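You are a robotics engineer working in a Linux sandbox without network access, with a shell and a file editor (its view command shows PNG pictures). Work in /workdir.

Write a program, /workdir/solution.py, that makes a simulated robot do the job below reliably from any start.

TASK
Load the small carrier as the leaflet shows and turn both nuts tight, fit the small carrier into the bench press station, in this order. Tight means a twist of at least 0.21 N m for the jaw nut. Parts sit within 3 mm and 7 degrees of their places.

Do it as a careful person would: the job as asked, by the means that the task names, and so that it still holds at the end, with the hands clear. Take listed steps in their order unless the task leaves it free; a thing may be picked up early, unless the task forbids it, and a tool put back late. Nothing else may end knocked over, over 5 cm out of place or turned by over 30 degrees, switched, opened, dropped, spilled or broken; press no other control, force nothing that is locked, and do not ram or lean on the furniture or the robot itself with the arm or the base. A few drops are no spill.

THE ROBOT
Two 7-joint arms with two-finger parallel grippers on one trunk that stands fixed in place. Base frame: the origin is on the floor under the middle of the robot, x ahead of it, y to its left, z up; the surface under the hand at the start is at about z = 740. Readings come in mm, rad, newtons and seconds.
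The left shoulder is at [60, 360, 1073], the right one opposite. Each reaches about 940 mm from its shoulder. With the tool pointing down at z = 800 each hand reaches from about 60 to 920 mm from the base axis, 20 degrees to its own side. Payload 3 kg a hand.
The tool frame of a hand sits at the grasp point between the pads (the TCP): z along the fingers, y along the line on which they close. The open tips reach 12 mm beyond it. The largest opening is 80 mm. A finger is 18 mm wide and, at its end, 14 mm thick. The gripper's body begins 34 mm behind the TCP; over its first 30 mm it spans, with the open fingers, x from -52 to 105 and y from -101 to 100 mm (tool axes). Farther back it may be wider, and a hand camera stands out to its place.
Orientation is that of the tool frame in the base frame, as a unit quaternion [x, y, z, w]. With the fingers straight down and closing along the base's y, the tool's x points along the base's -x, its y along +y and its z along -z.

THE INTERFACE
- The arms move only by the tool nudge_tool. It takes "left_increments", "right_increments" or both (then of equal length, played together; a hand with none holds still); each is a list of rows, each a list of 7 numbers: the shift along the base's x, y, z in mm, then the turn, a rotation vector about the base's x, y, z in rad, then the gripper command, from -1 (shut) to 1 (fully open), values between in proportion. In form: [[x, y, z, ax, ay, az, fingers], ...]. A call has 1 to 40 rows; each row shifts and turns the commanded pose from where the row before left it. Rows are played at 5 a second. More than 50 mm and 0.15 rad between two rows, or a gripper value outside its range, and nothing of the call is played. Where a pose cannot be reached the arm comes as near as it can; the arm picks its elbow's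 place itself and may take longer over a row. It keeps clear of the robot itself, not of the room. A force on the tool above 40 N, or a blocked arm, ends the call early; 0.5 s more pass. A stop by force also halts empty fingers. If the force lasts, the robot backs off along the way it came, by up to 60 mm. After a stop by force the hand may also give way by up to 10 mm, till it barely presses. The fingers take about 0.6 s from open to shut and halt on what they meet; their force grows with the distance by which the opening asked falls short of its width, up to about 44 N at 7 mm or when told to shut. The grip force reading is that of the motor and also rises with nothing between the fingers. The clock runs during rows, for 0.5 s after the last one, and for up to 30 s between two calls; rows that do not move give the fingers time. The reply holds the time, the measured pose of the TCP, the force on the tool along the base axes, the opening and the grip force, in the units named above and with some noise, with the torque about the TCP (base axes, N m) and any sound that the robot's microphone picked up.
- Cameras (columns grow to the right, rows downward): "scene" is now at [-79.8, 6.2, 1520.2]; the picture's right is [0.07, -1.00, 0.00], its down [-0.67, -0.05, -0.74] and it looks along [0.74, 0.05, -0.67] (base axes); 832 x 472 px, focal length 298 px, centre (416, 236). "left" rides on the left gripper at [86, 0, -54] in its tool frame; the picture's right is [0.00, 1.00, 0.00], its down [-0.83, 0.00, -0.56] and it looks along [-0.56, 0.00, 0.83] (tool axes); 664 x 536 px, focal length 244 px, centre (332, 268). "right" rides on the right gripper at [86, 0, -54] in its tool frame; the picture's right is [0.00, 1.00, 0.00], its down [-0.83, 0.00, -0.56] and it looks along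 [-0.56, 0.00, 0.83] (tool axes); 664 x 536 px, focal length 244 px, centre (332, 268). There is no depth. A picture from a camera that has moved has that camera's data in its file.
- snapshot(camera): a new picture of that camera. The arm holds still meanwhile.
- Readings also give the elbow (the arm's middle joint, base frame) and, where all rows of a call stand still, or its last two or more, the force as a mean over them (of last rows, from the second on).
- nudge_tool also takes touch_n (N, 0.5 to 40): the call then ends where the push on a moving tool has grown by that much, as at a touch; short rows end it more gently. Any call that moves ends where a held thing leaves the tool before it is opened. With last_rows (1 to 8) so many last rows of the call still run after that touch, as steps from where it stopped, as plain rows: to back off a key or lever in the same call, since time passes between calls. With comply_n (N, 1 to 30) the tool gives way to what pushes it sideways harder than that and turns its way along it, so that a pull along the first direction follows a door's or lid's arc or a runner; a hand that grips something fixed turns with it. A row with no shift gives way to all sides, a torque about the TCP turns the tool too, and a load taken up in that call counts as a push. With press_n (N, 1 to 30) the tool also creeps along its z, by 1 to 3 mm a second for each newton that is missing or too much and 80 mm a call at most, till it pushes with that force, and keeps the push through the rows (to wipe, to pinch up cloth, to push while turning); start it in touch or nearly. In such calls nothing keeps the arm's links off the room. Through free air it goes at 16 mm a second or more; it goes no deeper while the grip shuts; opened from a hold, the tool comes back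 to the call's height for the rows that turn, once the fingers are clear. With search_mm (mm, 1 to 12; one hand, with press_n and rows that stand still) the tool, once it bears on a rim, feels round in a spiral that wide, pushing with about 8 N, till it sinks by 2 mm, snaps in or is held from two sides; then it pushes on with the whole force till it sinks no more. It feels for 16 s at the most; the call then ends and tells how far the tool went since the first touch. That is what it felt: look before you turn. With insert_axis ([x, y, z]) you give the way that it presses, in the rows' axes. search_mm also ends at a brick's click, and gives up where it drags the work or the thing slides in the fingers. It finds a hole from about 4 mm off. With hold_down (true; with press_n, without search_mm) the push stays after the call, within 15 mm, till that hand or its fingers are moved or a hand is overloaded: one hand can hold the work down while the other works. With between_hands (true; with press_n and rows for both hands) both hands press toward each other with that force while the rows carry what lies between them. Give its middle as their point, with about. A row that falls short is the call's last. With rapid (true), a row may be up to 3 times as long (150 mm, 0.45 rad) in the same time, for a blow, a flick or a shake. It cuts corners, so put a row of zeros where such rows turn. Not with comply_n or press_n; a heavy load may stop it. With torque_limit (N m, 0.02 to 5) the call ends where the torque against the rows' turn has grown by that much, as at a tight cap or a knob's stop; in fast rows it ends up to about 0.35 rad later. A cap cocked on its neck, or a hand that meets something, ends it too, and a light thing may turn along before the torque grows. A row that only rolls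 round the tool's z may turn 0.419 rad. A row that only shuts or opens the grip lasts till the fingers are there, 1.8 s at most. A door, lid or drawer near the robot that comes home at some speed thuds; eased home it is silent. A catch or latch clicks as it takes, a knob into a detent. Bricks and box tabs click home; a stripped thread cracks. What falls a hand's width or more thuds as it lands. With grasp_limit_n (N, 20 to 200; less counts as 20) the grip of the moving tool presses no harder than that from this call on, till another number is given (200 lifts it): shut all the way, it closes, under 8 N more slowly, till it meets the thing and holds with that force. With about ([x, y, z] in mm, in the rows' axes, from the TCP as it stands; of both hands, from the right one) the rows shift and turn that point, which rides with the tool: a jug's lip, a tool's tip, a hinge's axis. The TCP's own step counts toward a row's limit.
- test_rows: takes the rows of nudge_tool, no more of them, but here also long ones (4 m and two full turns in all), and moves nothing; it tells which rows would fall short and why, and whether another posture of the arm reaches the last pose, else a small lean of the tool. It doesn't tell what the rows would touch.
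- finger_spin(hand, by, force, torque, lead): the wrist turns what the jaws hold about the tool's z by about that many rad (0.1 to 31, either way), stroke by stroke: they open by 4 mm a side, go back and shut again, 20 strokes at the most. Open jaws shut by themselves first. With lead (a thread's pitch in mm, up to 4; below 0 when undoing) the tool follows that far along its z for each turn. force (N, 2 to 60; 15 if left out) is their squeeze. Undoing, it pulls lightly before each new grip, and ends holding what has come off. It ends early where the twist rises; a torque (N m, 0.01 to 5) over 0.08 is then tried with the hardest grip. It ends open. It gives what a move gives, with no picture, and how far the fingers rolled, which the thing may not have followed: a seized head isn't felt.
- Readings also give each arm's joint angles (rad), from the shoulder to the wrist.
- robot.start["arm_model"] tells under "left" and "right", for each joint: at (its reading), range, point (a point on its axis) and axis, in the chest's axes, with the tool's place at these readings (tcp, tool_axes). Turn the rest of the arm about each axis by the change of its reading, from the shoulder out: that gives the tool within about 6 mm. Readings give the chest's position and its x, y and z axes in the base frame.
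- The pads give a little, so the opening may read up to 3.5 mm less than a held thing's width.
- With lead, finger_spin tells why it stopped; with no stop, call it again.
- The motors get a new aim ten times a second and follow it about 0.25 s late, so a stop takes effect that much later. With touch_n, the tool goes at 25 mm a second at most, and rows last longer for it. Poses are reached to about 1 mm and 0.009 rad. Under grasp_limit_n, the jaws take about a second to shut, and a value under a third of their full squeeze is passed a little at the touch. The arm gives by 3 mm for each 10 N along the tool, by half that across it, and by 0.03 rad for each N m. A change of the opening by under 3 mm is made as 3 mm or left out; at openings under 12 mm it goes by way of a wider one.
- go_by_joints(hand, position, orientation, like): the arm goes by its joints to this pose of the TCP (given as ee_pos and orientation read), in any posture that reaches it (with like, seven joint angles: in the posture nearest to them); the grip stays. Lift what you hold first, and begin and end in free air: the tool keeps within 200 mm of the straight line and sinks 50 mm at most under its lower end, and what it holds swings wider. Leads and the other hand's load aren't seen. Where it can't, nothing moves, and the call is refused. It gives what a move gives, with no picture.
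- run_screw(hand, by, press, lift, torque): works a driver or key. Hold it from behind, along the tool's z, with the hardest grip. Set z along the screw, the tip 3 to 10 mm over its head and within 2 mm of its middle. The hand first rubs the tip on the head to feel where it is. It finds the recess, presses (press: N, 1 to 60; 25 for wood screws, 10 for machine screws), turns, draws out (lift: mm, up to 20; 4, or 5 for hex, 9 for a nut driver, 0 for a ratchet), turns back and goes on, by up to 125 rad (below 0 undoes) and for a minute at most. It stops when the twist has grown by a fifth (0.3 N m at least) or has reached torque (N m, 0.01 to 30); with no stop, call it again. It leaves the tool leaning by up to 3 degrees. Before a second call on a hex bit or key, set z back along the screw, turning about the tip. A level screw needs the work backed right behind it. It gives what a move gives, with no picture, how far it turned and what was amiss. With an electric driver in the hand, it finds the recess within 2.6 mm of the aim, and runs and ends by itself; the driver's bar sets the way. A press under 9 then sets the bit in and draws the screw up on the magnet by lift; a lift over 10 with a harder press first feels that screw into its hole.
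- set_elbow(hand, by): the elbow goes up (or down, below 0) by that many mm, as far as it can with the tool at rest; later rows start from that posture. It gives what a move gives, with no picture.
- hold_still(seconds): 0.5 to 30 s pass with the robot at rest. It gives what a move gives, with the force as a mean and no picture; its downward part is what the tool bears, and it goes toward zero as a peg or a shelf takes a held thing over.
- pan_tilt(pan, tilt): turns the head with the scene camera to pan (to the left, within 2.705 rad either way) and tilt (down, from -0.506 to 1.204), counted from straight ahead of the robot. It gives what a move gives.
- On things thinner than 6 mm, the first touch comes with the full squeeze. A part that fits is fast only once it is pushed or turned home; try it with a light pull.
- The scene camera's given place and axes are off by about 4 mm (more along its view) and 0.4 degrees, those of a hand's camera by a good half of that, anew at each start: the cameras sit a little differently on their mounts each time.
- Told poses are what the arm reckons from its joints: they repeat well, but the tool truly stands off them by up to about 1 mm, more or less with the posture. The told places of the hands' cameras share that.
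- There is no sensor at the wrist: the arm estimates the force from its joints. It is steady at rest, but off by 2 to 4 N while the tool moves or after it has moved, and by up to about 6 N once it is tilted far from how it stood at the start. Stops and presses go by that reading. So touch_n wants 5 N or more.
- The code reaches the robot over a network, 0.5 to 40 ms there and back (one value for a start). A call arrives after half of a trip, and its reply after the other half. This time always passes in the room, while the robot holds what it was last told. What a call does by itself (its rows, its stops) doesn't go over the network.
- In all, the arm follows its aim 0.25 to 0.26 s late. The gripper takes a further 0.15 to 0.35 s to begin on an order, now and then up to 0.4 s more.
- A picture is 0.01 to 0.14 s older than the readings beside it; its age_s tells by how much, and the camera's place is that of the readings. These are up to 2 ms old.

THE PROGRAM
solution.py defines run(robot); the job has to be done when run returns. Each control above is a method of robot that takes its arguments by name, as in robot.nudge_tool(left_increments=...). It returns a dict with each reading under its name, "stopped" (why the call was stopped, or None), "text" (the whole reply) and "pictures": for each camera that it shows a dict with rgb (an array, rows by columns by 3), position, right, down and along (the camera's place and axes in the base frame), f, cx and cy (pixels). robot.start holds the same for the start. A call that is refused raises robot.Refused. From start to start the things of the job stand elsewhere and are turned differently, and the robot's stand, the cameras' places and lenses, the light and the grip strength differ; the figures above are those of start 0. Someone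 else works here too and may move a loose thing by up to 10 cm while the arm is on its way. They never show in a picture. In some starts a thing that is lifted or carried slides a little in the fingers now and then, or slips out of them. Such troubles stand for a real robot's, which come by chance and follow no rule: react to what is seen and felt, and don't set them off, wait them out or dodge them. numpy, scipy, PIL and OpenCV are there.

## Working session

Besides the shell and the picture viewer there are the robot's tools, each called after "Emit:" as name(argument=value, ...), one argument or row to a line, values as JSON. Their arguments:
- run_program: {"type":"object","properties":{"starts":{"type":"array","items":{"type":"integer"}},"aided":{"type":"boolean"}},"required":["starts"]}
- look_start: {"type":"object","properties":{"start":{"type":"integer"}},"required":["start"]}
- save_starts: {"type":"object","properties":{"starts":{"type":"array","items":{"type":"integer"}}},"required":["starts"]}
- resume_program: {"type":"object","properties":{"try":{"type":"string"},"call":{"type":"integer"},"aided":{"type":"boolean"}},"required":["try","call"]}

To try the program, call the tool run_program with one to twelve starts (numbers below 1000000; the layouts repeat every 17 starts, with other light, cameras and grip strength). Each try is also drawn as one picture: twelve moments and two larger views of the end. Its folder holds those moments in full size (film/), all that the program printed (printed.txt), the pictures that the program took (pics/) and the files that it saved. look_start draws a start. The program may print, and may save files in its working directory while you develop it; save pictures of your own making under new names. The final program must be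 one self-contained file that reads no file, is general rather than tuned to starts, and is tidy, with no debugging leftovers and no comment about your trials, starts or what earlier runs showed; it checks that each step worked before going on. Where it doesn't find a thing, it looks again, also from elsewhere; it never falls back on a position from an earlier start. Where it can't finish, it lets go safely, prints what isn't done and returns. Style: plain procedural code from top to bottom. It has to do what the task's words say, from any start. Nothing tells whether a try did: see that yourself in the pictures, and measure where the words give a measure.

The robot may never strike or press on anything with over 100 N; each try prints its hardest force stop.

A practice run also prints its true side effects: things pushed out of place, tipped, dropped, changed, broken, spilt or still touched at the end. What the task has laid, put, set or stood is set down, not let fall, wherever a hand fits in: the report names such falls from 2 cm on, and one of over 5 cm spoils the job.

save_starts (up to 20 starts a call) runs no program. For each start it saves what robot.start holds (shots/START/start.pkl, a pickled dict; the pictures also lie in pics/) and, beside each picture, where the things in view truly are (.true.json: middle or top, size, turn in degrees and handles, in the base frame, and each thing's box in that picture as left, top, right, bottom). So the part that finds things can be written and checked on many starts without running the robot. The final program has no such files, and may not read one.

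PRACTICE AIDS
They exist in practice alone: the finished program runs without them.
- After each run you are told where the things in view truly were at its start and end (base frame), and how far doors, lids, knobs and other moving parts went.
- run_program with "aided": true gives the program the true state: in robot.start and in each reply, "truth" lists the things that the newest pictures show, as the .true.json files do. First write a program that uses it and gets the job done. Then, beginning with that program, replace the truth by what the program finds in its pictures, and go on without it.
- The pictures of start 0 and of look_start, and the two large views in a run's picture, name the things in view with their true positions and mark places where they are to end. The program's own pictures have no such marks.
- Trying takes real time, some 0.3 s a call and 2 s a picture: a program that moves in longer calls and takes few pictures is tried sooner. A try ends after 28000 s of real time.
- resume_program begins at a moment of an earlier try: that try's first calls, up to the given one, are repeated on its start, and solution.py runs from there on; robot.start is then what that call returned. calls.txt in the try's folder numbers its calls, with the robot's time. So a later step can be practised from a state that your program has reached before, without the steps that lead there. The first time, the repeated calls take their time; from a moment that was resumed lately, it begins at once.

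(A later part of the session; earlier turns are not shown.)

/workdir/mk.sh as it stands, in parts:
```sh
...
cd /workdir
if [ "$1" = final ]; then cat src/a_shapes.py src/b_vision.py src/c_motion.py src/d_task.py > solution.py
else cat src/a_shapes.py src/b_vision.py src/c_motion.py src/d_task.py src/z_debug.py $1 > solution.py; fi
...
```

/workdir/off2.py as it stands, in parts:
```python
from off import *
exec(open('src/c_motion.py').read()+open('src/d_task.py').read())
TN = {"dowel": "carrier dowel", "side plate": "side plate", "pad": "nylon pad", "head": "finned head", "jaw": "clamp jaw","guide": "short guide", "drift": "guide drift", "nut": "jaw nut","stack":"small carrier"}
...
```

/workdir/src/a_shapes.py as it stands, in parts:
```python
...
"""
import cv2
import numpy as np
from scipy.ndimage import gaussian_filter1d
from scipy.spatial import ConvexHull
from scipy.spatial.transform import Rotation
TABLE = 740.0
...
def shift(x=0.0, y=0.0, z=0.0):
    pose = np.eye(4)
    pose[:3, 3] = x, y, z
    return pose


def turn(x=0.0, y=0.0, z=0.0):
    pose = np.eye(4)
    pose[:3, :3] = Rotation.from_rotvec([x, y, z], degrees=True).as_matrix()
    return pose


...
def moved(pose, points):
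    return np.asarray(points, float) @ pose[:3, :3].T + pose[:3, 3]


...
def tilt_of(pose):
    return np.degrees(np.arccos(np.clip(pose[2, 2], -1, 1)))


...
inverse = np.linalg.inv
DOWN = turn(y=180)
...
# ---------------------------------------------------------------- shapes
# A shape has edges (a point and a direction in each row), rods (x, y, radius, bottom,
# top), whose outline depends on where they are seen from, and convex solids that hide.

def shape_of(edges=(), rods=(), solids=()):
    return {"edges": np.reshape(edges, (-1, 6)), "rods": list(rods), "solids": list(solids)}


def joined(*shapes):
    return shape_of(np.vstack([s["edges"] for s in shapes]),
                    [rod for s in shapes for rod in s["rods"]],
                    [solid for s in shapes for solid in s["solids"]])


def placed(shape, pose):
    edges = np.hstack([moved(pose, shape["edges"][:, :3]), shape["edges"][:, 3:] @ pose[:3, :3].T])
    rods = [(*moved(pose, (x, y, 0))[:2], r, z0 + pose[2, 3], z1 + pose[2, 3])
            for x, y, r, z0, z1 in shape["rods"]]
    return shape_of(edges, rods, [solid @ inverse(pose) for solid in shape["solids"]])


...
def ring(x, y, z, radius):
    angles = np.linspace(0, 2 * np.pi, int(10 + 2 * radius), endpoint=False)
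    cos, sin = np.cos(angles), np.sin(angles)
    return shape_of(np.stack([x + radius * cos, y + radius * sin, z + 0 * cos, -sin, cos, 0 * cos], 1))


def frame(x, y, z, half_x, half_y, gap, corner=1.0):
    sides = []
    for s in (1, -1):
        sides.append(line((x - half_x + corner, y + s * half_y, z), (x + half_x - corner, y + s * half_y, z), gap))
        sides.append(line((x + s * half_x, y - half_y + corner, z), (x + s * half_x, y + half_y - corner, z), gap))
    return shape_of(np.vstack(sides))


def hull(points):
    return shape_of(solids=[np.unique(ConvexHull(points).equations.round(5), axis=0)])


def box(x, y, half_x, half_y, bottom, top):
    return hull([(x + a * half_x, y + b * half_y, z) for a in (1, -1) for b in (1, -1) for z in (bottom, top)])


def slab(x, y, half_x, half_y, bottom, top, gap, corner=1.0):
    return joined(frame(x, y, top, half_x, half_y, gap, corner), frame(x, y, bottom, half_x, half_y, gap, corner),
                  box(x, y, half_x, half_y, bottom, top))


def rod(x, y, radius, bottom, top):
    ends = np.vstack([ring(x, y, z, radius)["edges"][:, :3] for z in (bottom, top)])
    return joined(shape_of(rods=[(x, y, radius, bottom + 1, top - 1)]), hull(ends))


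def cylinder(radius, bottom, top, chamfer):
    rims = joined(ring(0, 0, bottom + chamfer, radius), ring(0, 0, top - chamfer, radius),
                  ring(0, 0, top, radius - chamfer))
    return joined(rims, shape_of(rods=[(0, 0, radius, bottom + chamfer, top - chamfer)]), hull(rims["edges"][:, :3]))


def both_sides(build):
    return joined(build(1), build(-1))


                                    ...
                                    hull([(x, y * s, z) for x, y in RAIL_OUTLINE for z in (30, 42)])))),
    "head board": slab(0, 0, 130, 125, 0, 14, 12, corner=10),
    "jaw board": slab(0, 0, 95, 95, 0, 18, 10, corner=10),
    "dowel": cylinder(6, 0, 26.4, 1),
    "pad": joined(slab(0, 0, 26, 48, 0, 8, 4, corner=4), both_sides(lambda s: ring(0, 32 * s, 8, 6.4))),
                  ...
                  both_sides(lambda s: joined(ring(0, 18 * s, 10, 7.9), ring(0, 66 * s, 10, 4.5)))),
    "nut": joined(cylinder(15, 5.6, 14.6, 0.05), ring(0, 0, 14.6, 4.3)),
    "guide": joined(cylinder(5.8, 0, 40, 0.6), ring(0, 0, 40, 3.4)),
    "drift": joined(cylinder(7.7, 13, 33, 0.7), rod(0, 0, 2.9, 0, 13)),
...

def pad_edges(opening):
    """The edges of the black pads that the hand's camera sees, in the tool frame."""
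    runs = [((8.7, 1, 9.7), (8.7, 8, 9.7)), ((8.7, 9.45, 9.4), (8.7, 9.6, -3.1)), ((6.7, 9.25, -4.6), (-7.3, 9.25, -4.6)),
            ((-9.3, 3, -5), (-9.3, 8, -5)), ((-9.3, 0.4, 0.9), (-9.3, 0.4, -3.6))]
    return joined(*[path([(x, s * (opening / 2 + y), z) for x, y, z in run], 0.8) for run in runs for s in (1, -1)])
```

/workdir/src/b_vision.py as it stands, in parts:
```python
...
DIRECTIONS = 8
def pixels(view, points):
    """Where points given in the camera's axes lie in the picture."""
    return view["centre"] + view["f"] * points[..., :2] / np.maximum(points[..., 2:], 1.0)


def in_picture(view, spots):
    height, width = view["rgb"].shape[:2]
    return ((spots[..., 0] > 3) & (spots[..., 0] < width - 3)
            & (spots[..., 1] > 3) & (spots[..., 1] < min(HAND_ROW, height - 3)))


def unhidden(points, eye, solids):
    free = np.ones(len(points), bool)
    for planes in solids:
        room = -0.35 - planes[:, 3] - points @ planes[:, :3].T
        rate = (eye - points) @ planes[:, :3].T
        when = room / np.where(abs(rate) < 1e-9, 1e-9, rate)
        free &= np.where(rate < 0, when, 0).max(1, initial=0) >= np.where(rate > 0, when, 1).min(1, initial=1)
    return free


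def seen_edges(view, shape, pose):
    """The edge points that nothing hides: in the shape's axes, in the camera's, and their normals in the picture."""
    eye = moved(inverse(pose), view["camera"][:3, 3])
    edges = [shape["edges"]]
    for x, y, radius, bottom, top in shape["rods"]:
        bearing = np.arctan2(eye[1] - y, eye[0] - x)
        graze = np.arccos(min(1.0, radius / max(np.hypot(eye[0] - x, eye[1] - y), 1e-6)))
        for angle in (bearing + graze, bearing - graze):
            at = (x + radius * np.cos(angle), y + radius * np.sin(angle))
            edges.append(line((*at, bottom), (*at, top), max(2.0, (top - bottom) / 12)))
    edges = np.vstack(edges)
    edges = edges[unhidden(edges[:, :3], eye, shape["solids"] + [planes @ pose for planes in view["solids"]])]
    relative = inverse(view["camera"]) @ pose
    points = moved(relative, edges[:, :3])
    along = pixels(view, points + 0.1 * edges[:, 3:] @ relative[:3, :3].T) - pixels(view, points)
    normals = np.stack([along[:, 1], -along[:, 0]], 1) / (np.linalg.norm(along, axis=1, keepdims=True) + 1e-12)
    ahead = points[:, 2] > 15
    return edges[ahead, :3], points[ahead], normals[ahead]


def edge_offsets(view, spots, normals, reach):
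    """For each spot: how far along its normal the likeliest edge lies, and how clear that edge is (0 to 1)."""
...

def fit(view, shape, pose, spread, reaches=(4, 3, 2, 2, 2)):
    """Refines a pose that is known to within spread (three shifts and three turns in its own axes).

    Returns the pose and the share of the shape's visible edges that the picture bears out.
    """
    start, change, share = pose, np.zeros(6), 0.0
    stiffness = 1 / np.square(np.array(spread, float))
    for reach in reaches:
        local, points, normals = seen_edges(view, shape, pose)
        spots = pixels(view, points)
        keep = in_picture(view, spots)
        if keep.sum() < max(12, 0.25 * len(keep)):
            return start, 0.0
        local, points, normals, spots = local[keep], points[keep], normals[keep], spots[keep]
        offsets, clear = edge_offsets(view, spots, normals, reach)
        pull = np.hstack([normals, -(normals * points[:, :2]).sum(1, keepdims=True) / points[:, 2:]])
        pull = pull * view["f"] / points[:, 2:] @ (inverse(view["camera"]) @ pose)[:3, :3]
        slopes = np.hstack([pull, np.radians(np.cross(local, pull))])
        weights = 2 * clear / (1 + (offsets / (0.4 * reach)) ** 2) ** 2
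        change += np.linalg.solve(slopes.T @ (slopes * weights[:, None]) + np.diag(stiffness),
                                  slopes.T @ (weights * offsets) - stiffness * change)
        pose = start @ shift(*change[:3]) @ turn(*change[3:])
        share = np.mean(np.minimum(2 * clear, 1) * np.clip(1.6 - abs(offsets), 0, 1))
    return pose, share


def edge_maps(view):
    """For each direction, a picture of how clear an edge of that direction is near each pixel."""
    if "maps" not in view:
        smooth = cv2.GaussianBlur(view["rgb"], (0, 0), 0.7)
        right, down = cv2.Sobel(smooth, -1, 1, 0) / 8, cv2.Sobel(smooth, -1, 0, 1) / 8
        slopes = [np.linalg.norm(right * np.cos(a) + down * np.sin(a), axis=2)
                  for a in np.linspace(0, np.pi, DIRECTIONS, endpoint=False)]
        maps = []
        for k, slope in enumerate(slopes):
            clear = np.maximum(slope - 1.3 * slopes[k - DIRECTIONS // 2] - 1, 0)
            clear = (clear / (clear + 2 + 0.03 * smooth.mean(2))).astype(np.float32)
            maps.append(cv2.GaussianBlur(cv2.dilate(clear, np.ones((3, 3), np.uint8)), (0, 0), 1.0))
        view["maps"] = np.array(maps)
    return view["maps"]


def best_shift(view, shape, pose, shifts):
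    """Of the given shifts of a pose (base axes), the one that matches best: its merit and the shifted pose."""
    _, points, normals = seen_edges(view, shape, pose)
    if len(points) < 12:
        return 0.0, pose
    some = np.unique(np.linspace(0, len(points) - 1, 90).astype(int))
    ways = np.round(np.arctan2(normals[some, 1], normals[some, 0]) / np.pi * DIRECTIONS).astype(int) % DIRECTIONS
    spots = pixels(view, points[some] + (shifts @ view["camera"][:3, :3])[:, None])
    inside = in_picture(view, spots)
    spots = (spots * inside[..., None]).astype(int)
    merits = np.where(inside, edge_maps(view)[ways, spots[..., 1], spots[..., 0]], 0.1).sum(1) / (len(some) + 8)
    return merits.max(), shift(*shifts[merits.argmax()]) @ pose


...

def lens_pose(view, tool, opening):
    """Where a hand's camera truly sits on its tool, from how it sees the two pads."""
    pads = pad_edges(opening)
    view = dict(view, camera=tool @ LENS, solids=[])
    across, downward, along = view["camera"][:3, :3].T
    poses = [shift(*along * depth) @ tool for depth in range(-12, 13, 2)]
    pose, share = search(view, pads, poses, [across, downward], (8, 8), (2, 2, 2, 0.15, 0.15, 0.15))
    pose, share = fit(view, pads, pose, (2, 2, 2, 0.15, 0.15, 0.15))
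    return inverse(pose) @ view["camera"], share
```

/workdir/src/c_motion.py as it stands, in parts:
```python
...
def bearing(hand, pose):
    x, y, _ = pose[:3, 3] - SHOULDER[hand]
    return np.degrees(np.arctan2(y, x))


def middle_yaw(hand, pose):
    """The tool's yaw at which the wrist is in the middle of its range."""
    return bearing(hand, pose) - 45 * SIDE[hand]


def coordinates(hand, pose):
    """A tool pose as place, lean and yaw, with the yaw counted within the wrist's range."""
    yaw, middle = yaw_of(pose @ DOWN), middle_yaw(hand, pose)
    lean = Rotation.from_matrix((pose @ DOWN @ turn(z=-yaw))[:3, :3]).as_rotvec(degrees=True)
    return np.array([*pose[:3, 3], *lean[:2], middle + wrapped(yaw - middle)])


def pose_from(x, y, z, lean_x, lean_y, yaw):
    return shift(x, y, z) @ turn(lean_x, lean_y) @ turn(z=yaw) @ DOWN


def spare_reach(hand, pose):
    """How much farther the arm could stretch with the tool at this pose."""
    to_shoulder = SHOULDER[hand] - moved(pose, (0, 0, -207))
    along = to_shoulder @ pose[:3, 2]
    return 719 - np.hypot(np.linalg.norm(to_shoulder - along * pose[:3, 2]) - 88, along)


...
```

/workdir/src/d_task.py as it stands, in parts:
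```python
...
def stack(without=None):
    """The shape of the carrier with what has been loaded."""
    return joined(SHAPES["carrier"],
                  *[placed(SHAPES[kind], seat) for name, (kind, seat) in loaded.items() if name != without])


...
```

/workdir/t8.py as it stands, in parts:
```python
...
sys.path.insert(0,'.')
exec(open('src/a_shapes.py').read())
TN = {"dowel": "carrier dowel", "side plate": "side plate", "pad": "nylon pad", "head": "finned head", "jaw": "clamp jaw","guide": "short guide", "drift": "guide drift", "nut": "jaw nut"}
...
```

View /workdir/pics/a.png

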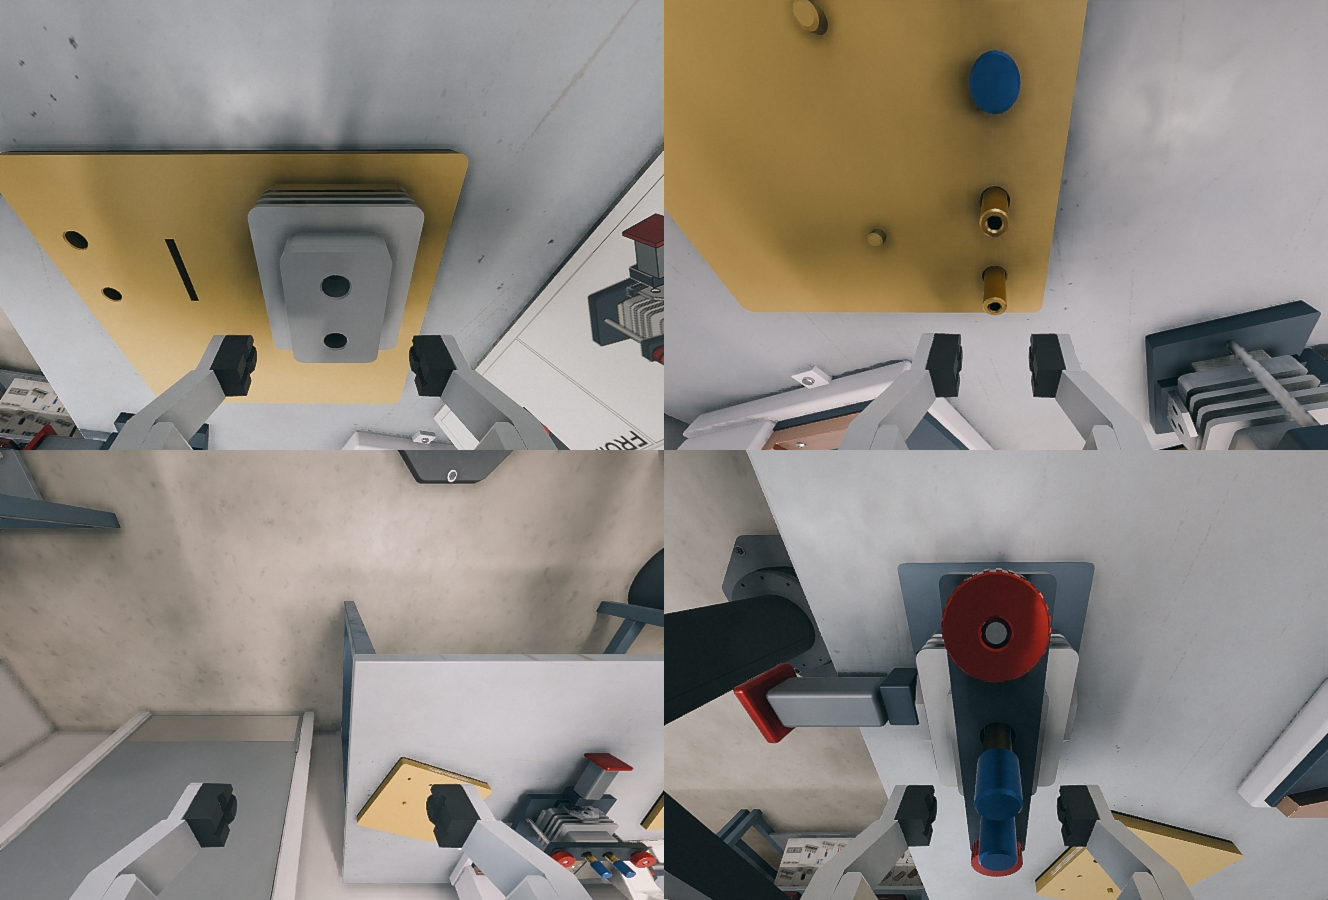

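```bash
cd /workdir && mkdir -p old && cp -r src old/src_v1 && python - <<'EOF'
import re
p='src/a_shapes.py'; s=open(p).read()
s=s.replace('''from scipy.ndimage import gaussian_filter1d
''','''from scipy.ndimage import gaussian_filter1d, maximum_filter1d
''')
s=s.replace('''# A shape has edges (a point and a direction in each row), rods (x, y, radius, bottom,
# top), whose outline depends on where they are seen from, and convex solids that hide.

def shape_of(edges=(), rods=(), solids=()):
    return {"edges": np.reshape(edges, (-1, 6)), "rods": list(rods), "solids": list(solids)}


def joined(*shapes):
    return shape_of(np.vstack([s["edges"] for s in shapes]),
                    [rod for s in shapes for rod in s["rods"]],
                    [solid for s in shapes for solid in s["solids"]])
''','''# A shape has edges (a point and a direction in each row), rods (x, y, radius, bottom, top),
# whose outline depends on where they are seen from, and convex solids, as planes and as corners.

def shape_of(edges=(), rods=(), solids=(), corners=()):
    return {"edges": np.reshape(edges, (-1, 6)), "rods": list(rods), "solids": list(solids), "corners": list(corners)}


def joined(*shapes):
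    return shape_of(np.vstack([shape["edges"] for shape in shapes]),
                    *[[item for shape in shapes for item in shape[key]] for key in ("rods", "solids", "corners")])
''')
s=s.replace('''    return shape_of(edges, rods, [solid @ inverse(pose) for solid in shape["solids"]])
''','''    return shape_of(edges, rods, [solid @ inverse(pose) for solid in shape["solids"]],
                    [moved(pose, corners) for corners in shape["corners"]])
''')
s=s.replace('''    return shape_of(solids=[np.unique(ConvexHull(points).equations.round(5), axis=0)])
''','''    return shape_of(solids=[np.unique(ConvexHull(points).equations.round(5), axis=0)], corners=[np.array(points, float)])
''')
s=s.replace('''    "head board": slab(0, 0, 130, 125, 0, 14, 12, corner=10),
    "jaw board": slab(0, 0, 95, 95, 0, 18, 10, corner=10),
''','''    "head board": joined(slab(0, 0, 130, 125, 0, 14, 12, corner=10),
                         box(-105, 52.5, 7, 30, 13, 14.2), box(-45, 0, 4, 76, 13, 14.2)),
    "jaw board": joined(slab(0, 0, 95, 95, 0, 18, 10, corner=10),
                        box(-65, 0, 7, 73, 17, 18.2), both_sides(lambda s: box(-5.5, 40 * s, 3, 3, 17, 24))),
''')
s=s.replace('''    "nut": joined(cylinder(15, 5.6, 14.6, 0.05), ring(0, 0, 14.6, 4.3)),
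''','''    "nut": joined(cylinder(15, 5.6, 14.6, 0.05), ring(0, 0, 14.6, 4.3), rod(0, 0, 8, 0, 5.6), ring(0, 0, 0, 8)),
''')
s=s.replace('''def pad_edges(opening):''','''def box_points(x, y, z, gap):
    """Points on the faces of a box that spans the given ranges."""
    steps = [np.linspace(start, end, int(abs(end - start) / gap) + 2) for start, end in (x, y, z)]
    grid = np.stack(np.meshgrid(*steps), -1).reshape(-1, 3)
    return grid[((grid == grid.min(0)) | (grid == grid.max(0))).any(1)]


@functools.cache
def hand_points(opening):
    """Points on the hand, its camera and the wrist, in the tool frame."""
    fingers = [box_points((-half, half), (s * (opening / 2 + inner), s * (opening / 2 + outer)), z, 2.5)
               for half, inner, outer, z in ((9, 0, 15, (-4, 12)), (10, 8, 22, (-12, -4)), (11, 10, 29, (-34, -12)))
               for s in (1, -1)]
    rest = [box_points(x, (-half, half), z, 4)
            for x, half, z in (((-22, 22), 104, (-42, -33)), ((-32, 32), 104, (-108, -42)), ((-50, -32), 18, (-80, -42)),
                               ((32, 104), 17, (-85, -57)), ((70, 90), 17, (-57, -47)),
                               ((-55, 55), 55, (-150, -108)), ((-70, 70), 70, (-270, -150)))]
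    return np.vstack(fingers + rest)


def pad_edges(opening):''')
s=s.replace('''import cv2
''','''import functools

import cv2
''')
open(p,'w').write(s)

p='src/b_vision.py'; s=open(p).read()
a=s.index('def unhidden'); b=s.index('def seen_edges')
s=s[:a]+'''def unhidden(points, eye, solids):
    planes, firsts = np.vstack(solids), np.cumsum([0] + [len(solid) for solid in solids[:-1]])
    room = -0.35 - planes[:, 3] - points @ planes[:, :3].T
    rate = (eye - points) @ planes[:, :3].T
    rate[abs(rate) < 1e-9] = 1e-9
    enters = np.maximum.reduceat(np.where(rate < 0, room / rate, 0), firsts, axis=1)
    leaves = np.minimum.reduceat(np.where(rate > 0, room / rate, 1), firsts, axis=1)
    return (np.maximum(enters, 0) >= np.minimum(leaves, 1)).all(1)


'''+s[b:]
s=s.replace('''    edges = edges[unhidden(edges[:, :3], eye, shape["solids"] + [planes @ pose for planes in view["solids"]])]
''','''    for solids in (shape["solids"], [planes @ pose for planes in view["solids"]]):
        if solids:
            edges = edges[unhidden(edges[:, :3], eye, solids)]
''')
a=s.index('def fit('); b=s.index('def edge_maps')
s=s[:a]+'''def matches(view, shape, pose, reach):
    """A row for each visible edge point: how six small changes of the pose move it, its offset and its clearness."""
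    local, points, normals = seen_edges(view, shape, pose)
    spots = pixels(view, points)
    keep = in_picture(view, spots)
    if keep.sum() < max(12, 0.25 * len(keep)):
        return np.zeros((0, 8))
    local, points, normals, spots = local[keep], points[keep], normals[keep], spots[keep]
    pull = np.hstack([normals, -(normals * points[:, :2]).sum(1, keepdims=True) / points[:, 2:]])
    pull = pull * view["f"] / points[:, 2:] @ (inverse(view["camera"]) @ pose)[:3, :3]
    return np.column_stack([pull, np.radians(np.cross(local, pull)), *edge_offsets(view, spots, normals, reach)])


def fit(views, shape, pose, spread, reaches=(4, 3, 2, 2, 2)):
    """Refines a pose that is known to within spread (three shifts and three turns in its own axes).

    Returns the pose and the share of the shape's visible edges that the pictures bear out.
    """
    start, change, share = pose, np.zeros(6), 0.0
    stiffness = 1 / np.square(np.array(spread, float))
    for reach in reaches:
        rows = np.vstack([matches(view, shape, pose, reach) for view in views])
        if not len(rows):
            return start, 0.0
        slopes, offsets, clear = rows[:, :6], rows[:, 6], rows[:, 7]
        weights = 2 * clear / (1 + (offsets / (0.4 * reach)) ** 2) ** 2
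        change += np.linalg.solve(slopes.T @ (slopes * weights[:, None]) + np.diag(stiffness),
                                  slopes.T @ (weights * offsets) - stiffness * change)
        pose = start @ shift(*change[:3]) @ turn(*change[3:])
        share = np.mean(np.minimum(2 * clear, 1) * np.clip(1.6 - abs(offsets), 0, 1))
    return pose, share


'''+s[b:]
a=s.index('def best_shift'); b=s.index('def lens_pose')
s=s[:a]+'''def merits(view, shape, pose, shifts):
    """How well the shape matches the picture at each of the given shifts of a pose (base axes)."""
    _, points, normals = seen_edges(view, shape, pose)
    if len(points) < 12:
        return np.zeros(len(shifts))
    some = np.unique(np.linspace(0, len(points) - 1, 90).astype(int))
    ways = np.round(np.arctan2(normals[some, 1], normals[some, 0]) / np.pi * DIRECTIONS).astype(int) % DIRECTIONS
    spots = pixels(view, points[some] + (shifts @ view["camera"][:3, :3])[:, None])
    inside = in_picture(view, spots)
    spots = (spots * inside[..., None]).astype(int)
    return np.where(inside, edge_maps(view)[ways, spots[..., 1], spots[..., 0]], 0.1).sum(1) / (len(some) + 8)


def pixel_size(views, pose):
    return min(np.linalg.norm(pose[:3, 3] - view["camera"][:3, 3]) / view["f"] for view in views)


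def grid_of(axes, half_widths, gap):
    steps = [np.linspace(-half, half, 1 + 2 * int(half / gap + 0.9)) for half in half_widths]
    return np.stack(np.meshgrid(*steps), -1).reshape(-1, len(steps)) @ np.array(axes, float)


def likeliest(trials, count):
    """The poses of the best trials (merit, pose), no more than two of them at one place."""
    poses = []
    for _, pose in sorted(trials, key=lambda trial: -trial[0]):
        if len(poses) < count and sum(np.linalg.norm(pose[:3, 3] - other[:3, 3]) < 8 for other in poses) < 2:
            poses.append(pose)
    return poses


def search(views, shape, poses, axes, half_widths, spread):
    """Tries each pose, shifted along the axes, and refines the likeliest. Returns the best pose and its share."""
    trials = []
    for pose in poses:
        shifts = grid_of(axes, half_widths, 2.4 * pixel_size(views, pose))
        merit = sum(merits(view, shape, pose, shifts) for view in views)
        trials.append((merit.max(), shift(*shifts[merit.argmax()]) @ pose))
    best = max(likeliest(trials, 10), key=lambda start: fit(views, shape, start, spread)[1])
    nudges = [np.multiply(axis, by * pixel_size(views, best)) for axis in axes for by in (-5, -2.5, 2.5, 5)]
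    return max((fit(views, shape, shift(*nudge) @ best, spread) for nudge in [np.zeros(3)] + nudges),
               key=lambda found: found[1])


def tiles(radius):
    """The middles of tiles that cover a square, and half a tile's width."""
    count = int(np.ceil(radius / 25))
    middles = (2 * np.arange(count) + 1 - count) * radius / count
    return [shift(x, y) for x in middles for y in middles], radius / count


def search_level(view, shape, guess, radius, yaws):
    """Searches the level of guess, within radius of it and at the given turns from it."""
    middles, half = tiles(radius)
    poses = [middle @ guess @ turn(z=yaw) for middle in middles for yaw in yaws]
    height = 0.002 * np.linalg.norm(guess[:3, 3] - view["camera"][:3, 3])
    return search([view], shape, poses, np.eye(3)[:2], (half, half), (4, 4, height, 0.1, 0.1, 4))


'''+s[b:]
s=s.replace("search(view, pads,","search([view], pads,").replace("fit(view, pads,","fit([view], pads,")
open(p,'w').write(s)

p='src/c_motion.py'; s=open(p).read()
s+='''

# ---------------------------------------------------------------- keeping clear
# A relief is a map of the heights of what stands on the bench, one cell for each square mm.

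RELIEF_CORNER, RELIEF_SIZE = np.array([300, -600]), (900, 1600)
HEADROOM = 12.0


def relief_of(things):
    relief = np.full(RELIEF_SIZE, TABLE, np.float32)
    solids = [corners for thing in things for corners in placed(*thing)["corners"]]
    for corners in sorted(solids, key=lambda corners: corners[:, 2].max()):
        cells = np.round(corners[:, :2] - RELIEF_CORNER).astype(np.int32)
        cv2.fillConvexPoly(relief, cv2.convexHull(cells[:, ::-1].copy()), corners[:, 2].max())
    return relief


def ground(relief, points):
    cells = np.clip(points[..., :2] - RELIEF_CORNER + 0.5, 0, np.subtract(RELIEF_SIZE, 1)).astype(int)
    return relief[cells[..., 0], cells[..., 1]]


def overlap(relief, pose, points):
    """How far points that ride on a pose must rise to be clear of the relief."""
    points = moved(pose, points)
    return (ground(relief, points) - points[:, 2]).max()


def comfortable(hand, pose, slack=0.0):
    """Whether the arm reaches a pose with its wrist neither at the end of its turn nor stretched straight."""
    wound = abs(coordinates(hand, pose)[5] - middle_yaw(hand, pose))
    outward = pose[:3, 2] @ turn(z=bearing(hand, pose))[:3, 0]
    return (spare_reach(hand, pose) > 3 + slack and wound + tilt_of(pose @ DOWN) / 2 < 162 - slack
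            and -0.4 + slack / 150 < outward < 0.64 - slack / 150)


def usable(hand, pose, opening, relief, slack=0.0):
    return comfortable(hand, pose, slack) and overlap(relief, pose, hand_points(opening)) < 0.5


def low_route(hand, stops, points, relief):
    """Coordinates of waypoints along the stops, each as low as keeps the points clear."""
    places = [coordinates(hand, stop) for stop in stops]
    route = [places[0]]
    for start, end in zip(places, places[1:]):
        count = int(max(np.linalg.norm((end - start)[:2]) / 22, np.linalg.norm((end - start)[3:]) / 8)) + 1
        route += list(np.linspace(start, end, 5 * count + 1)[1:])
    clear = [place[2] + overlap(relief, pose_from(*place), points) + HEADROOM for place in route]
    route, clear = np.array(route[::5]), maximum_filter1d(clear, 17, mode="nearest")[::5]
    clear[[0, -1]] = np.maximum(clear, route[:, 2])[[0, -1]]
    route[:, 2] = np.minimum(np.maximum.accumulate(clear), np.maximum.accumulate(clear[::-1])[::-1])
    return route
'''
open(p,'w').write(s)
EOF
python - <<'EOF'
exec(open('/workdir/src/a_shapes.py').read())
print(len(hand_points(30)))
EOF
```

```text
19114
```

```bash
cd /workdir && ls -la . src old/src_v1 && cat mk.sh && cat src/a_shapes.py
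```

```text
.:
total 292
drwxr-xr-x  9 agent agent  4096 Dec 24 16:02 .
drwxr-xr-x 22 root  root   4096 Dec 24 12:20 ..
drwxr-xr-x  2 agent agent  4096 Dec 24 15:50 __pycache__
-rw-r--r--  1 agent agent 18057 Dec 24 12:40 cal.pkl
-rw-r--r--  1 agent agent  3726 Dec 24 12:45 devlib.py
-rw-r--r--  1 agent agent   391 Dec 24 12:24 e1.py
-rw-r--r--  1 agent agent  1871 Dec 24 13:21 e10.py
-rw-r--r--  1 agent agent  1235 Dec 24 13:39 e11.py
-rw-r--r--  1 agent agent  1739 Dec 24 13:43 e12.py
-rw-r--r--  1 agent agent  1112 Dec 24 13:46 e13.py
-rw-r--r--  1 agent agent  1105 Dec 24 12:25 e2.py
-rw-r--r--  1 agent agent  1068 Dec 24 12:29 e3.py
-rw-r--r--  1 agent agent  1448 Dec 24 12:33 e4.py
-rw-r--r--  1 agent agent   594 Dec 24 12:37 e5.py
-rw-r--r--  1 agent agent   661 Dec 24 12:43 e6.py
-rw-r--r--  1 agent agent  2301 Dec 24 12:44 e7.py
-rw-r--r--  1 agent agent   901 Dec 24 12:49 e8.py
-rw-r--r--  1 agent agent  1124 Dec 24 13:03 e9.py
-rw-r--r--  1 agent agent  2859 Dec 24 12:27 geo.py
-rw-r--r--  1 agent agent  3785 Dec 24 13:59 lens.pkl
-rw-r--r--  1 agent agent  1143 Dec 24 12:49 lib2.py
-rw-r--r--  1 agent agent   275 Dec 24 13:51 logs.py
-rw-r--r--  1 agent agent  1988 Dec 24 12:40 m_cal.py
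-rw-r--r--  1 agent agent  4222 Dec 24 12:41 m_cal2.py
-rw-r--r--  1 agent agent  1768 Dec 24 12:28 m_car.py
-rw-r--r--  1 agent agent   981 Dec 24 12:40 m_fin0.py
-rw-r--r--  1 agent agent  1950 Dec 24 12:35 m_jaw.py
-rw-r--r--  1 agent agent  1581 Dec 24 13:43 m_press.py
-rwxr-xr-x  1 agent agent   289 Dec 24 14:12 mk.sh
-rw-r--r--  1 agent agent  1912 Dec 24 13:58 off.py
-rw-r--r--  1 agent agent  1371 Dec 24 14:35 off2.py
drwxr-xr-x  3 agent agent  4096 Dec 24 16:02 old
drwxr-xr-x  2 agent agent  4096 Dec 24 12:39 pics
-rwxr-xr-x  1 agent agent   438 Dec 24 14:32 pl.sh
-rwxr-xr-x  1 agent agent  1011 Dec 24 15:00 res.py
drwxr-xr-x 50 agent agent  4096 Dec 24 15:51 runs
-rw-r--r--  1 agent agent   663 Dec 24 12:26 sheet.py
drwxr-xr-x 19 agent agent  4096 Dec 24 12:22 shots
-rw-r--r--  1 agent agent 48344 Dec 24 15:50 solution.py
drwxr-xr-x  2 agent agent  4096 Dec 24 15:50 src
drwxr-xr-x  3 agent agent  4096 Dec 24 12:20 start0
-rw-r--r--  1 agent agent   714 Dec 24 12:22 summ.py
-rw-r--r--  1 agent agent   417 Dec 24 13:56 t.py
-rw-r--r--  1 agent agent  1414 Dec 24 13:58 t1.py
-rw-r--r--  1 agent agent  1298 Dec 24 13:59 t2.py
-rw-r--r--  1 agent agent  1423 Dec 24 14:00 t3.py
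-rw-r--r--  1 agent agent  2808 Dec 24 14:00 t4.py
-rw-r--r--  1 agent agent   328 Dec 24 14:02 t5.py
-rw-r--r--  1 agent agent  1250 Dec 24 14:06 t6.py
-rw-r--r--  1 agent agent  2983 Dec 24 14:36 t7.py
-rw-r--r--  1 agent agent  1067 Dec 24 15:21 t8.py
-rw-r--r--  1 agent agent   524 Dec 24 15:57 t9.py
-rw-r--r--  1 agent agent  5478 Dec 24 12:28 vis0.py
-rw-r--r--  1 agent agent   430 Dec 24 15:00 x1.py
-rw-r--r--  1 agent agent   903 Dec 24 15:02 x2.py
-rw-r--r--  1 agent agent   651 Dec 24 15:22 x3.py

old/src_v1:
total 80
drwxr-xr-x 2 agent agent  4096 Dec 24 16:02 .
drwxr-xr-x 3 agent agent  4096 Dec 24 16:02 ..
-rw-r--r-- 1 agent agent  4700 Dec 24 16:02 _res.py
-rw-r--r-- 1 agent agent  2198 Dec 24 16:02 _x4.py
-rw-r--r-- 1 agent agent  1864 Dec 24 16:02 _x5.py
-rw-r--r-- 1 agent agent  7735 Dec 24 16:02 a_shapes.py
-rw-r--r-- 1 agent agent  9020 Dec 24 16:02 b_vision.py
-rw-r--r-- 1 agent agent  5348 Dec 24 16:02 c_motion.py
-rw-r--r-- 1 agent agent 19916 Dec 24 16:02 d_task.py
-rw-r--r-- 1 agent agent  4461 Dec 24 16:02 z_debug.py

src:
total 84
drwxr-xr-x 2 agent agent  4096 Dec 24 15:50 .
drwxr-xr-x 9 agent agent  4096 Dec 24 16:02 ..
-rw-r--r-- 1 agent agent  4700 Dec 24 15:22 _res.py
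-rw-r--r-- 1 agent agent  2198 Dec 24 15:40 _x4.py
-rw-r--r-- 1 agent agent  1864 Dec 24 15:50 _x5.py
-rw-r--r-- 1 agent agent  9273 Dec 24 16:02 a_shapes.py
-rw-r--r-- 1 agent agent  9868 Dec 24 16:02 b_vision.py
-rw-r--r-- 1 agent agent  7827 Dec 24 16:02 c_motion.py
-rw-r--r-- 1 agent agent 19916 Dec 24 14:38 d_task.py
-rw-r--r-- 1 agent agent  4461 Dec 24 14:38 z_debug.py
#!/bin/sh
cd /workdir
if [ "$1" = final ]; then cat src/a_shapes.py src/b_vision.py src/c_motion.py src/d_task.py > solution.py
else cat src/a_shapes.py src/b_vision.py src/c_motion.py src/d_task.py src/z_debug.py $1 > solution.py; fi
python -m py_compile solution.py && wc -l solution.py
"""Loads the small carrier, tightens its nuts and fits it into the bench press.

Things are found by matching edge models of them to the pictures of the hand cameras.
Lengths are in mm, angles in degrees, and a pose is a 4 x 4 matrix in the base frame.
"""
import functools

import cv2
import numpy as np
from scipy.ndimage import gaussian_filter1d, maximum_filter1d
from scipy.spatial import ConvexHull
from scipy.spatial.transform import Rotation

TABLE = 740.0
SHOULDER = {"left": np.array([60.0, 360.0, 1073.0]), "right": np.array([60.0, -360.0, 1073.0])}
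SIDE = {"left": 1, "right": -1}


# ---------------------------------------------------------------- poses

def shift(x=0.0, y=0.0, z=0.0):
    pose = np.eye(4)
    pose[:3, 3] = x, y, z
    return pose


def turn(x=0.0, y=0.0, z=0.0):
    pose = np.eye(4)
    pose[:3, :3] = Rotation.from_rotvec([x, y, z], degrees=True).as_matrix()
    return pose


def upright(x, y, z, yaw=0.0):
    return shift(x, y, z) @ turn(z=yaw)


def moved(pose, points):
    return np.asarray(points, float) @ pose[:3, :3].T + pose[:3, 3]


def yaw_of(pose):
    return np.degrees(np.arctan2(pose[1, 0] - pose[0, 1], pose[0, 0] + pose[1, 1]))


def tilt_of(pose):
    return np.degrees(np.arccos(np.clip(pose[2, 2], -1, 1)))


def wrapped(angle, period=360.0):
    return (angle + period / 2) % period - period / 2


def apart(one, other):
    return np.linalg.norm(one[:2, 3] - other[:2, 3])


inverse = np.linalg.inv
DOWN = turn(y=180)
LENS = shift(85.7, 0, -54.6) @ turn(y=-34.2) @ turn(z=90)


# ---------------------------------------------------------------- shapes
# A shape has edges (a point and a direction in each row), rods (x, y, radius, bottom, top),
# whose outline depends on where they are seen from, and convex solids, as planes and as corners.

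def shape_of(edges=(), rods=(), solids=(), corners=()):
    return {"edges": np.reshape(edges, (-1, 6)), "rods": list(rods), "solids": list(solids), "corners": list(corners)}


def joined(*shapes):
    return shape_of(np.vstack([shape["edges"] for shape in shapes]),
                    *[[item for shape in shapes for item in shape[key]] for key in ("rods", "solids", "corners")])


def placed(shape, pose):
    edges = np.hstack([moved(pose, shape["edges"][:, :3]), shape["edges"][:, 3:] @ pose[:3, :3].T])
    rods = [(*moved(pose, (x, y, 0))[:2], r, z0 + pose[2, 3], z1 + pose[2, 3])
            for x, y, r, z0, z1 in shape["rods"]]
    return shape_of(edges, rods, [solid @ inverse(pose) for solid in shape["solids"]],
                    [moved(pose, corners) for corners in shape["corners"]])


def line(start, end, gap):
    start, way = np.array(start, float), np.subtract(end, start)
    length = np.linalg.norm(way)
    count = max(2, int(length / gap))
    along = (np.arange(count)[:, None] + 0.5) / count
    return np.hstack([start + along * way, np.tile(way / length, (count, 1))])


def path(corners, gap):
    return shape_of(np.vstack([line(a, b, gap) for a, b in zip(corners, corners[1:])]))


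def ring(x, y, z, radius):
    angles = np.linspace(0, 2 * np.pi, int(10 + 2 * radius), endpoint=False)
    cos, sin = np.cos(angles), np.sin(angles)
    return shape_of(np.stack([x + radius * cos, y + radius * sin, z + 0 * cos, -sin, cos, 0 * cos], 1))


def frame(x, y, z, half_x, half_y, gap, corner=1.0):
    sides = []
    for s in (1, -1):
        sides.append(line((x - half_x + corner, y + s * half_y, z), (x + half_x - corner, y + s * half_y, z), gap))
        sides.append(line((x + s * half_x, y - half_y + corner, z), (x + s * half_x, y + half_y - corner, z), gap))
    return shape_of(np.vstack(sides))


def hull(points):
    return shape_of(solids=[np.unique(ConvexHull(points).equations.round(5), axis=0)], corners=[np.array(points, float)])


def box(x, y, half_x, half_y, bottom, top):
    return hull([(x + a * half_x, y + b * half_y, z) for a in (1, -1) for b in (1, -1) for z in (bottom, top)])


def slab(x, y, half_x, half_y, bottom, top, gap, corner=1.0):
    return joined(frame(x, y, top, half_x, half_y, gap, corner), frame(x, y, bottom, half_x, half_y, gap, corner),
                  box(x, y, half_x, half_y, bottom, top))


def rod(x, y, radius, bottom, top):
    ends = np.vstack([ring(x, y, z, radius)["edges"][:, :3] for z in (bottom, top)])
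    return joined(shape_of(rods=[(x, y, radius, bottom + 1, top - 1)]), hull(ends))


def cylinder(radius, bottom, top, chamfer):
    rims = joined(ring(0, 0, bottom + chamfer, radius), ring(0, 0, top - chamfer, radius),
                  ring(0, 0, top, radius - chamfer))
    return joined(rims, shape_of(rods=[(0, 0, radius, bottom + chamfer, top - chamfer)]), hull(rims["edges"][:, :3]))


def both_sides(build):
    return joined(build(1), build(-1))


PLATE_OUTLINE = [(-25, 0), (25, 0), (25, 34), (13, 46), (-13, 46), (-25, 34), (-25, 0)]
RAIL_OUTLINE = [(45, 82), (-39, 82), (-70, 94), (-70, 110), (45, 110)]

SHAPES = {
    "carrier": joined(
        slab(0, 0, 54, 80, 0, 12, 6, corner=5),
        both_sides(lambda s: joined(ring(0, 32 * s, 12, 6.4), rod(0, 66 * s, 3.7, 12, 97),
                                    frame(43.5 * s, 0, 19, 2.55, 25.2, 5), frame(43.5 * s, 0, 19, 8, 32, 6),
                                    box(43.5 * s, 0, 8, 32, 12, 19))),
        frame(-64, 0, 30, 10, 16, 6), box(-64, 0, 10, 16, 0, 30),
        box(-110, 0, 36, 14, 9, 37), box(-149.5, 0, 3.5, 20, 2, 43)),
    "press": joined(
        path([(-73, -100, 30), (-73, 100, 30)], 7), path([(-73, -100, 24), (-73, 100, 24)], 7),
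        path([(56, -75, 30), (56, 75, 30)], 7), box(17, 0, 90, 110, 0, 30),
        both_sides(lambda s: joined(path([(x, y * s, 42) for x, y in RAIL_OUTLINE], 6),
                                    path([(x, y * s, 30) for x, y in RAIL_OUTLINE[:3]], 6),
                                    hull([(x, y * s, z) for x, y in RAIL_OUTLINE for z in (30, 42)])))),
    "head board": joined(slab(0, 0, 130, 125, 0, 14, 12, corner=10),
                         box(-105, 52.5, 7, 30, 13, 14.2), box(-45, 0, 4, 76, 13, 14.2)),
    "jaw board": joined(slab(0, 0, 95, 95, 0, 18, 10, corner=10),
                        box(-65, 0, 7, 73, 17, 18.2), both_sides(lambda s: box(-5.5, 40 * s, 3, 3, 17, 24))),
    "dowel": cylinder(6, 0, 26.4, 1),
    "pad": joined(slab(0, 0, 26, 48, 0, 8, 4, corner=4), both_sides(lambda s: ring(0, 32 * s, 8, 6.4))),
    "side plate": joined(
        both_sides(lambda s: joined(path([(2.7 * s, y, z) for y, z in PLATE_OUTLINE], 3),
                                    path([(-2, 25 * s, 34), (2, 25 * s, 34)], 1),
                                    path([(-2, 13 * s, 46), (2, 13 * s, 46)], 1),
                                    path([(-2, 25 * s, 0), (2, 25 * s, 0)], 1))),
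        hull([(x, y, z) for x in (2.7, -2.7) for y, z in PLATE_OUTLINE])),
    "head": joined(
        slab(0, 0, 38.8, 48, 1, 36.6, 5, corner=6), slab(0, 0, 23, 35.8, 36.6, 54, 4, corner=6),
        both_sides(lambda s: ring(0, 18 * s, 53.7, 6))),
    "jaw": joined(slab(0, 0, 18, 80, 0, 10, 5, corner=4),
                  both_sides(lambda s: joined(ring(0, 18 * s, 10, 7.9), ring(0, 66 * s, 10, 4.5)))),
    "nut": joined(cylinder(15, 5.6, 14.6, 0.05), ring(0, 0, 14.6, 4.3), rod(0, 0, 8, 0, 5.6), ring(0, 0, 0, 8)),
    "guide": joined(cylinder(5.8, 0, 40, 0.6), ring(0, 0, 40, 3.4)),
    "drift": joined(cylinder(7.7, 13, 33, 0.7), rod(0, 0, 2.9, 0, 13)),
}


def finger_solids(opening):
    """The two fingers, in the tool frame."""
    inner = opening / 2
    outline = [(8, -4), (14, -4), (28, -19), (28, -40), (14, -40)]
    return both_sides(lambda s: joined(box(0, s * (inner + 7), 9.5, 7, -5.5, 11),
                                       hull([(x, s * (inner + y), z) for x in (10, -10) for y, z in outline])))


def box_points(x, y, z, gap):
    """Points on the faces of a box that spans the given ranges."""
    steps = [np.linspace(start, end, int(abs(end - start) / gap) + 2) for start, end in (x, y, z)]
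    grid = np.stack(np.meshgrid(*steps), -1).reshape(-1, 3)
    return grid[((grid == grid.min(0)) | (grid == grid.max(0))).any(1)]


@functools.cache
def hand_points(opening):
    """Points on the hand, its camera and the wrist, in the tool frame."""
    fingers = [box_points((-half, half), (s * (opening / 2 + inner), s * (opening / 2 + outer)), z, 2.5)
               for half, inner, outer, z in ((9, 0, 15, (-4, 12)), (10, 8, 22, (-12, -4)), (11, 10, 29, (-34, -12)))
               for s in (1, -1)]
    rest = [box_points(x, (-half, half), z, 4)
            for x, half, z in (((-22, 22), 104, (-42, -33)), ((-32, 32), 104, (-108, -42)), ((-50, -32), 18, (-80, -42)),
                               ((32, 104), 17, (-85, -57)), ((70, 90), 17, (-57, -47)),
                               ((-55, 55), 55, (-150, -108)), ((-70, 70), 70, (-270, -150)))]
    return np.vstack(fingers + rest)


def pad_edges(opening):
    """The edges of the black pads that the hand's camera sees, in the tool frame."""
    runs = [((8.7, 1, 9.7), (8.7, 8, 9.7)), ((8.7, 9.45, 9.4), (8.7, 9.6, -3.1)), ((6.7, 9.25, -4.6), (-7.3, 9.25, -4.6)),
            ((-9.3, 3, -5), (-9.3, 8, -5)), ((-9.3, 0.4, 0.9), (-9.3, 0.4, -3.6))]
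    return joined(*[path([(x, s * (opening / 2 + y), z) for x, y, z in run], 0.8) for run in runs for s in (1, -1)])
```

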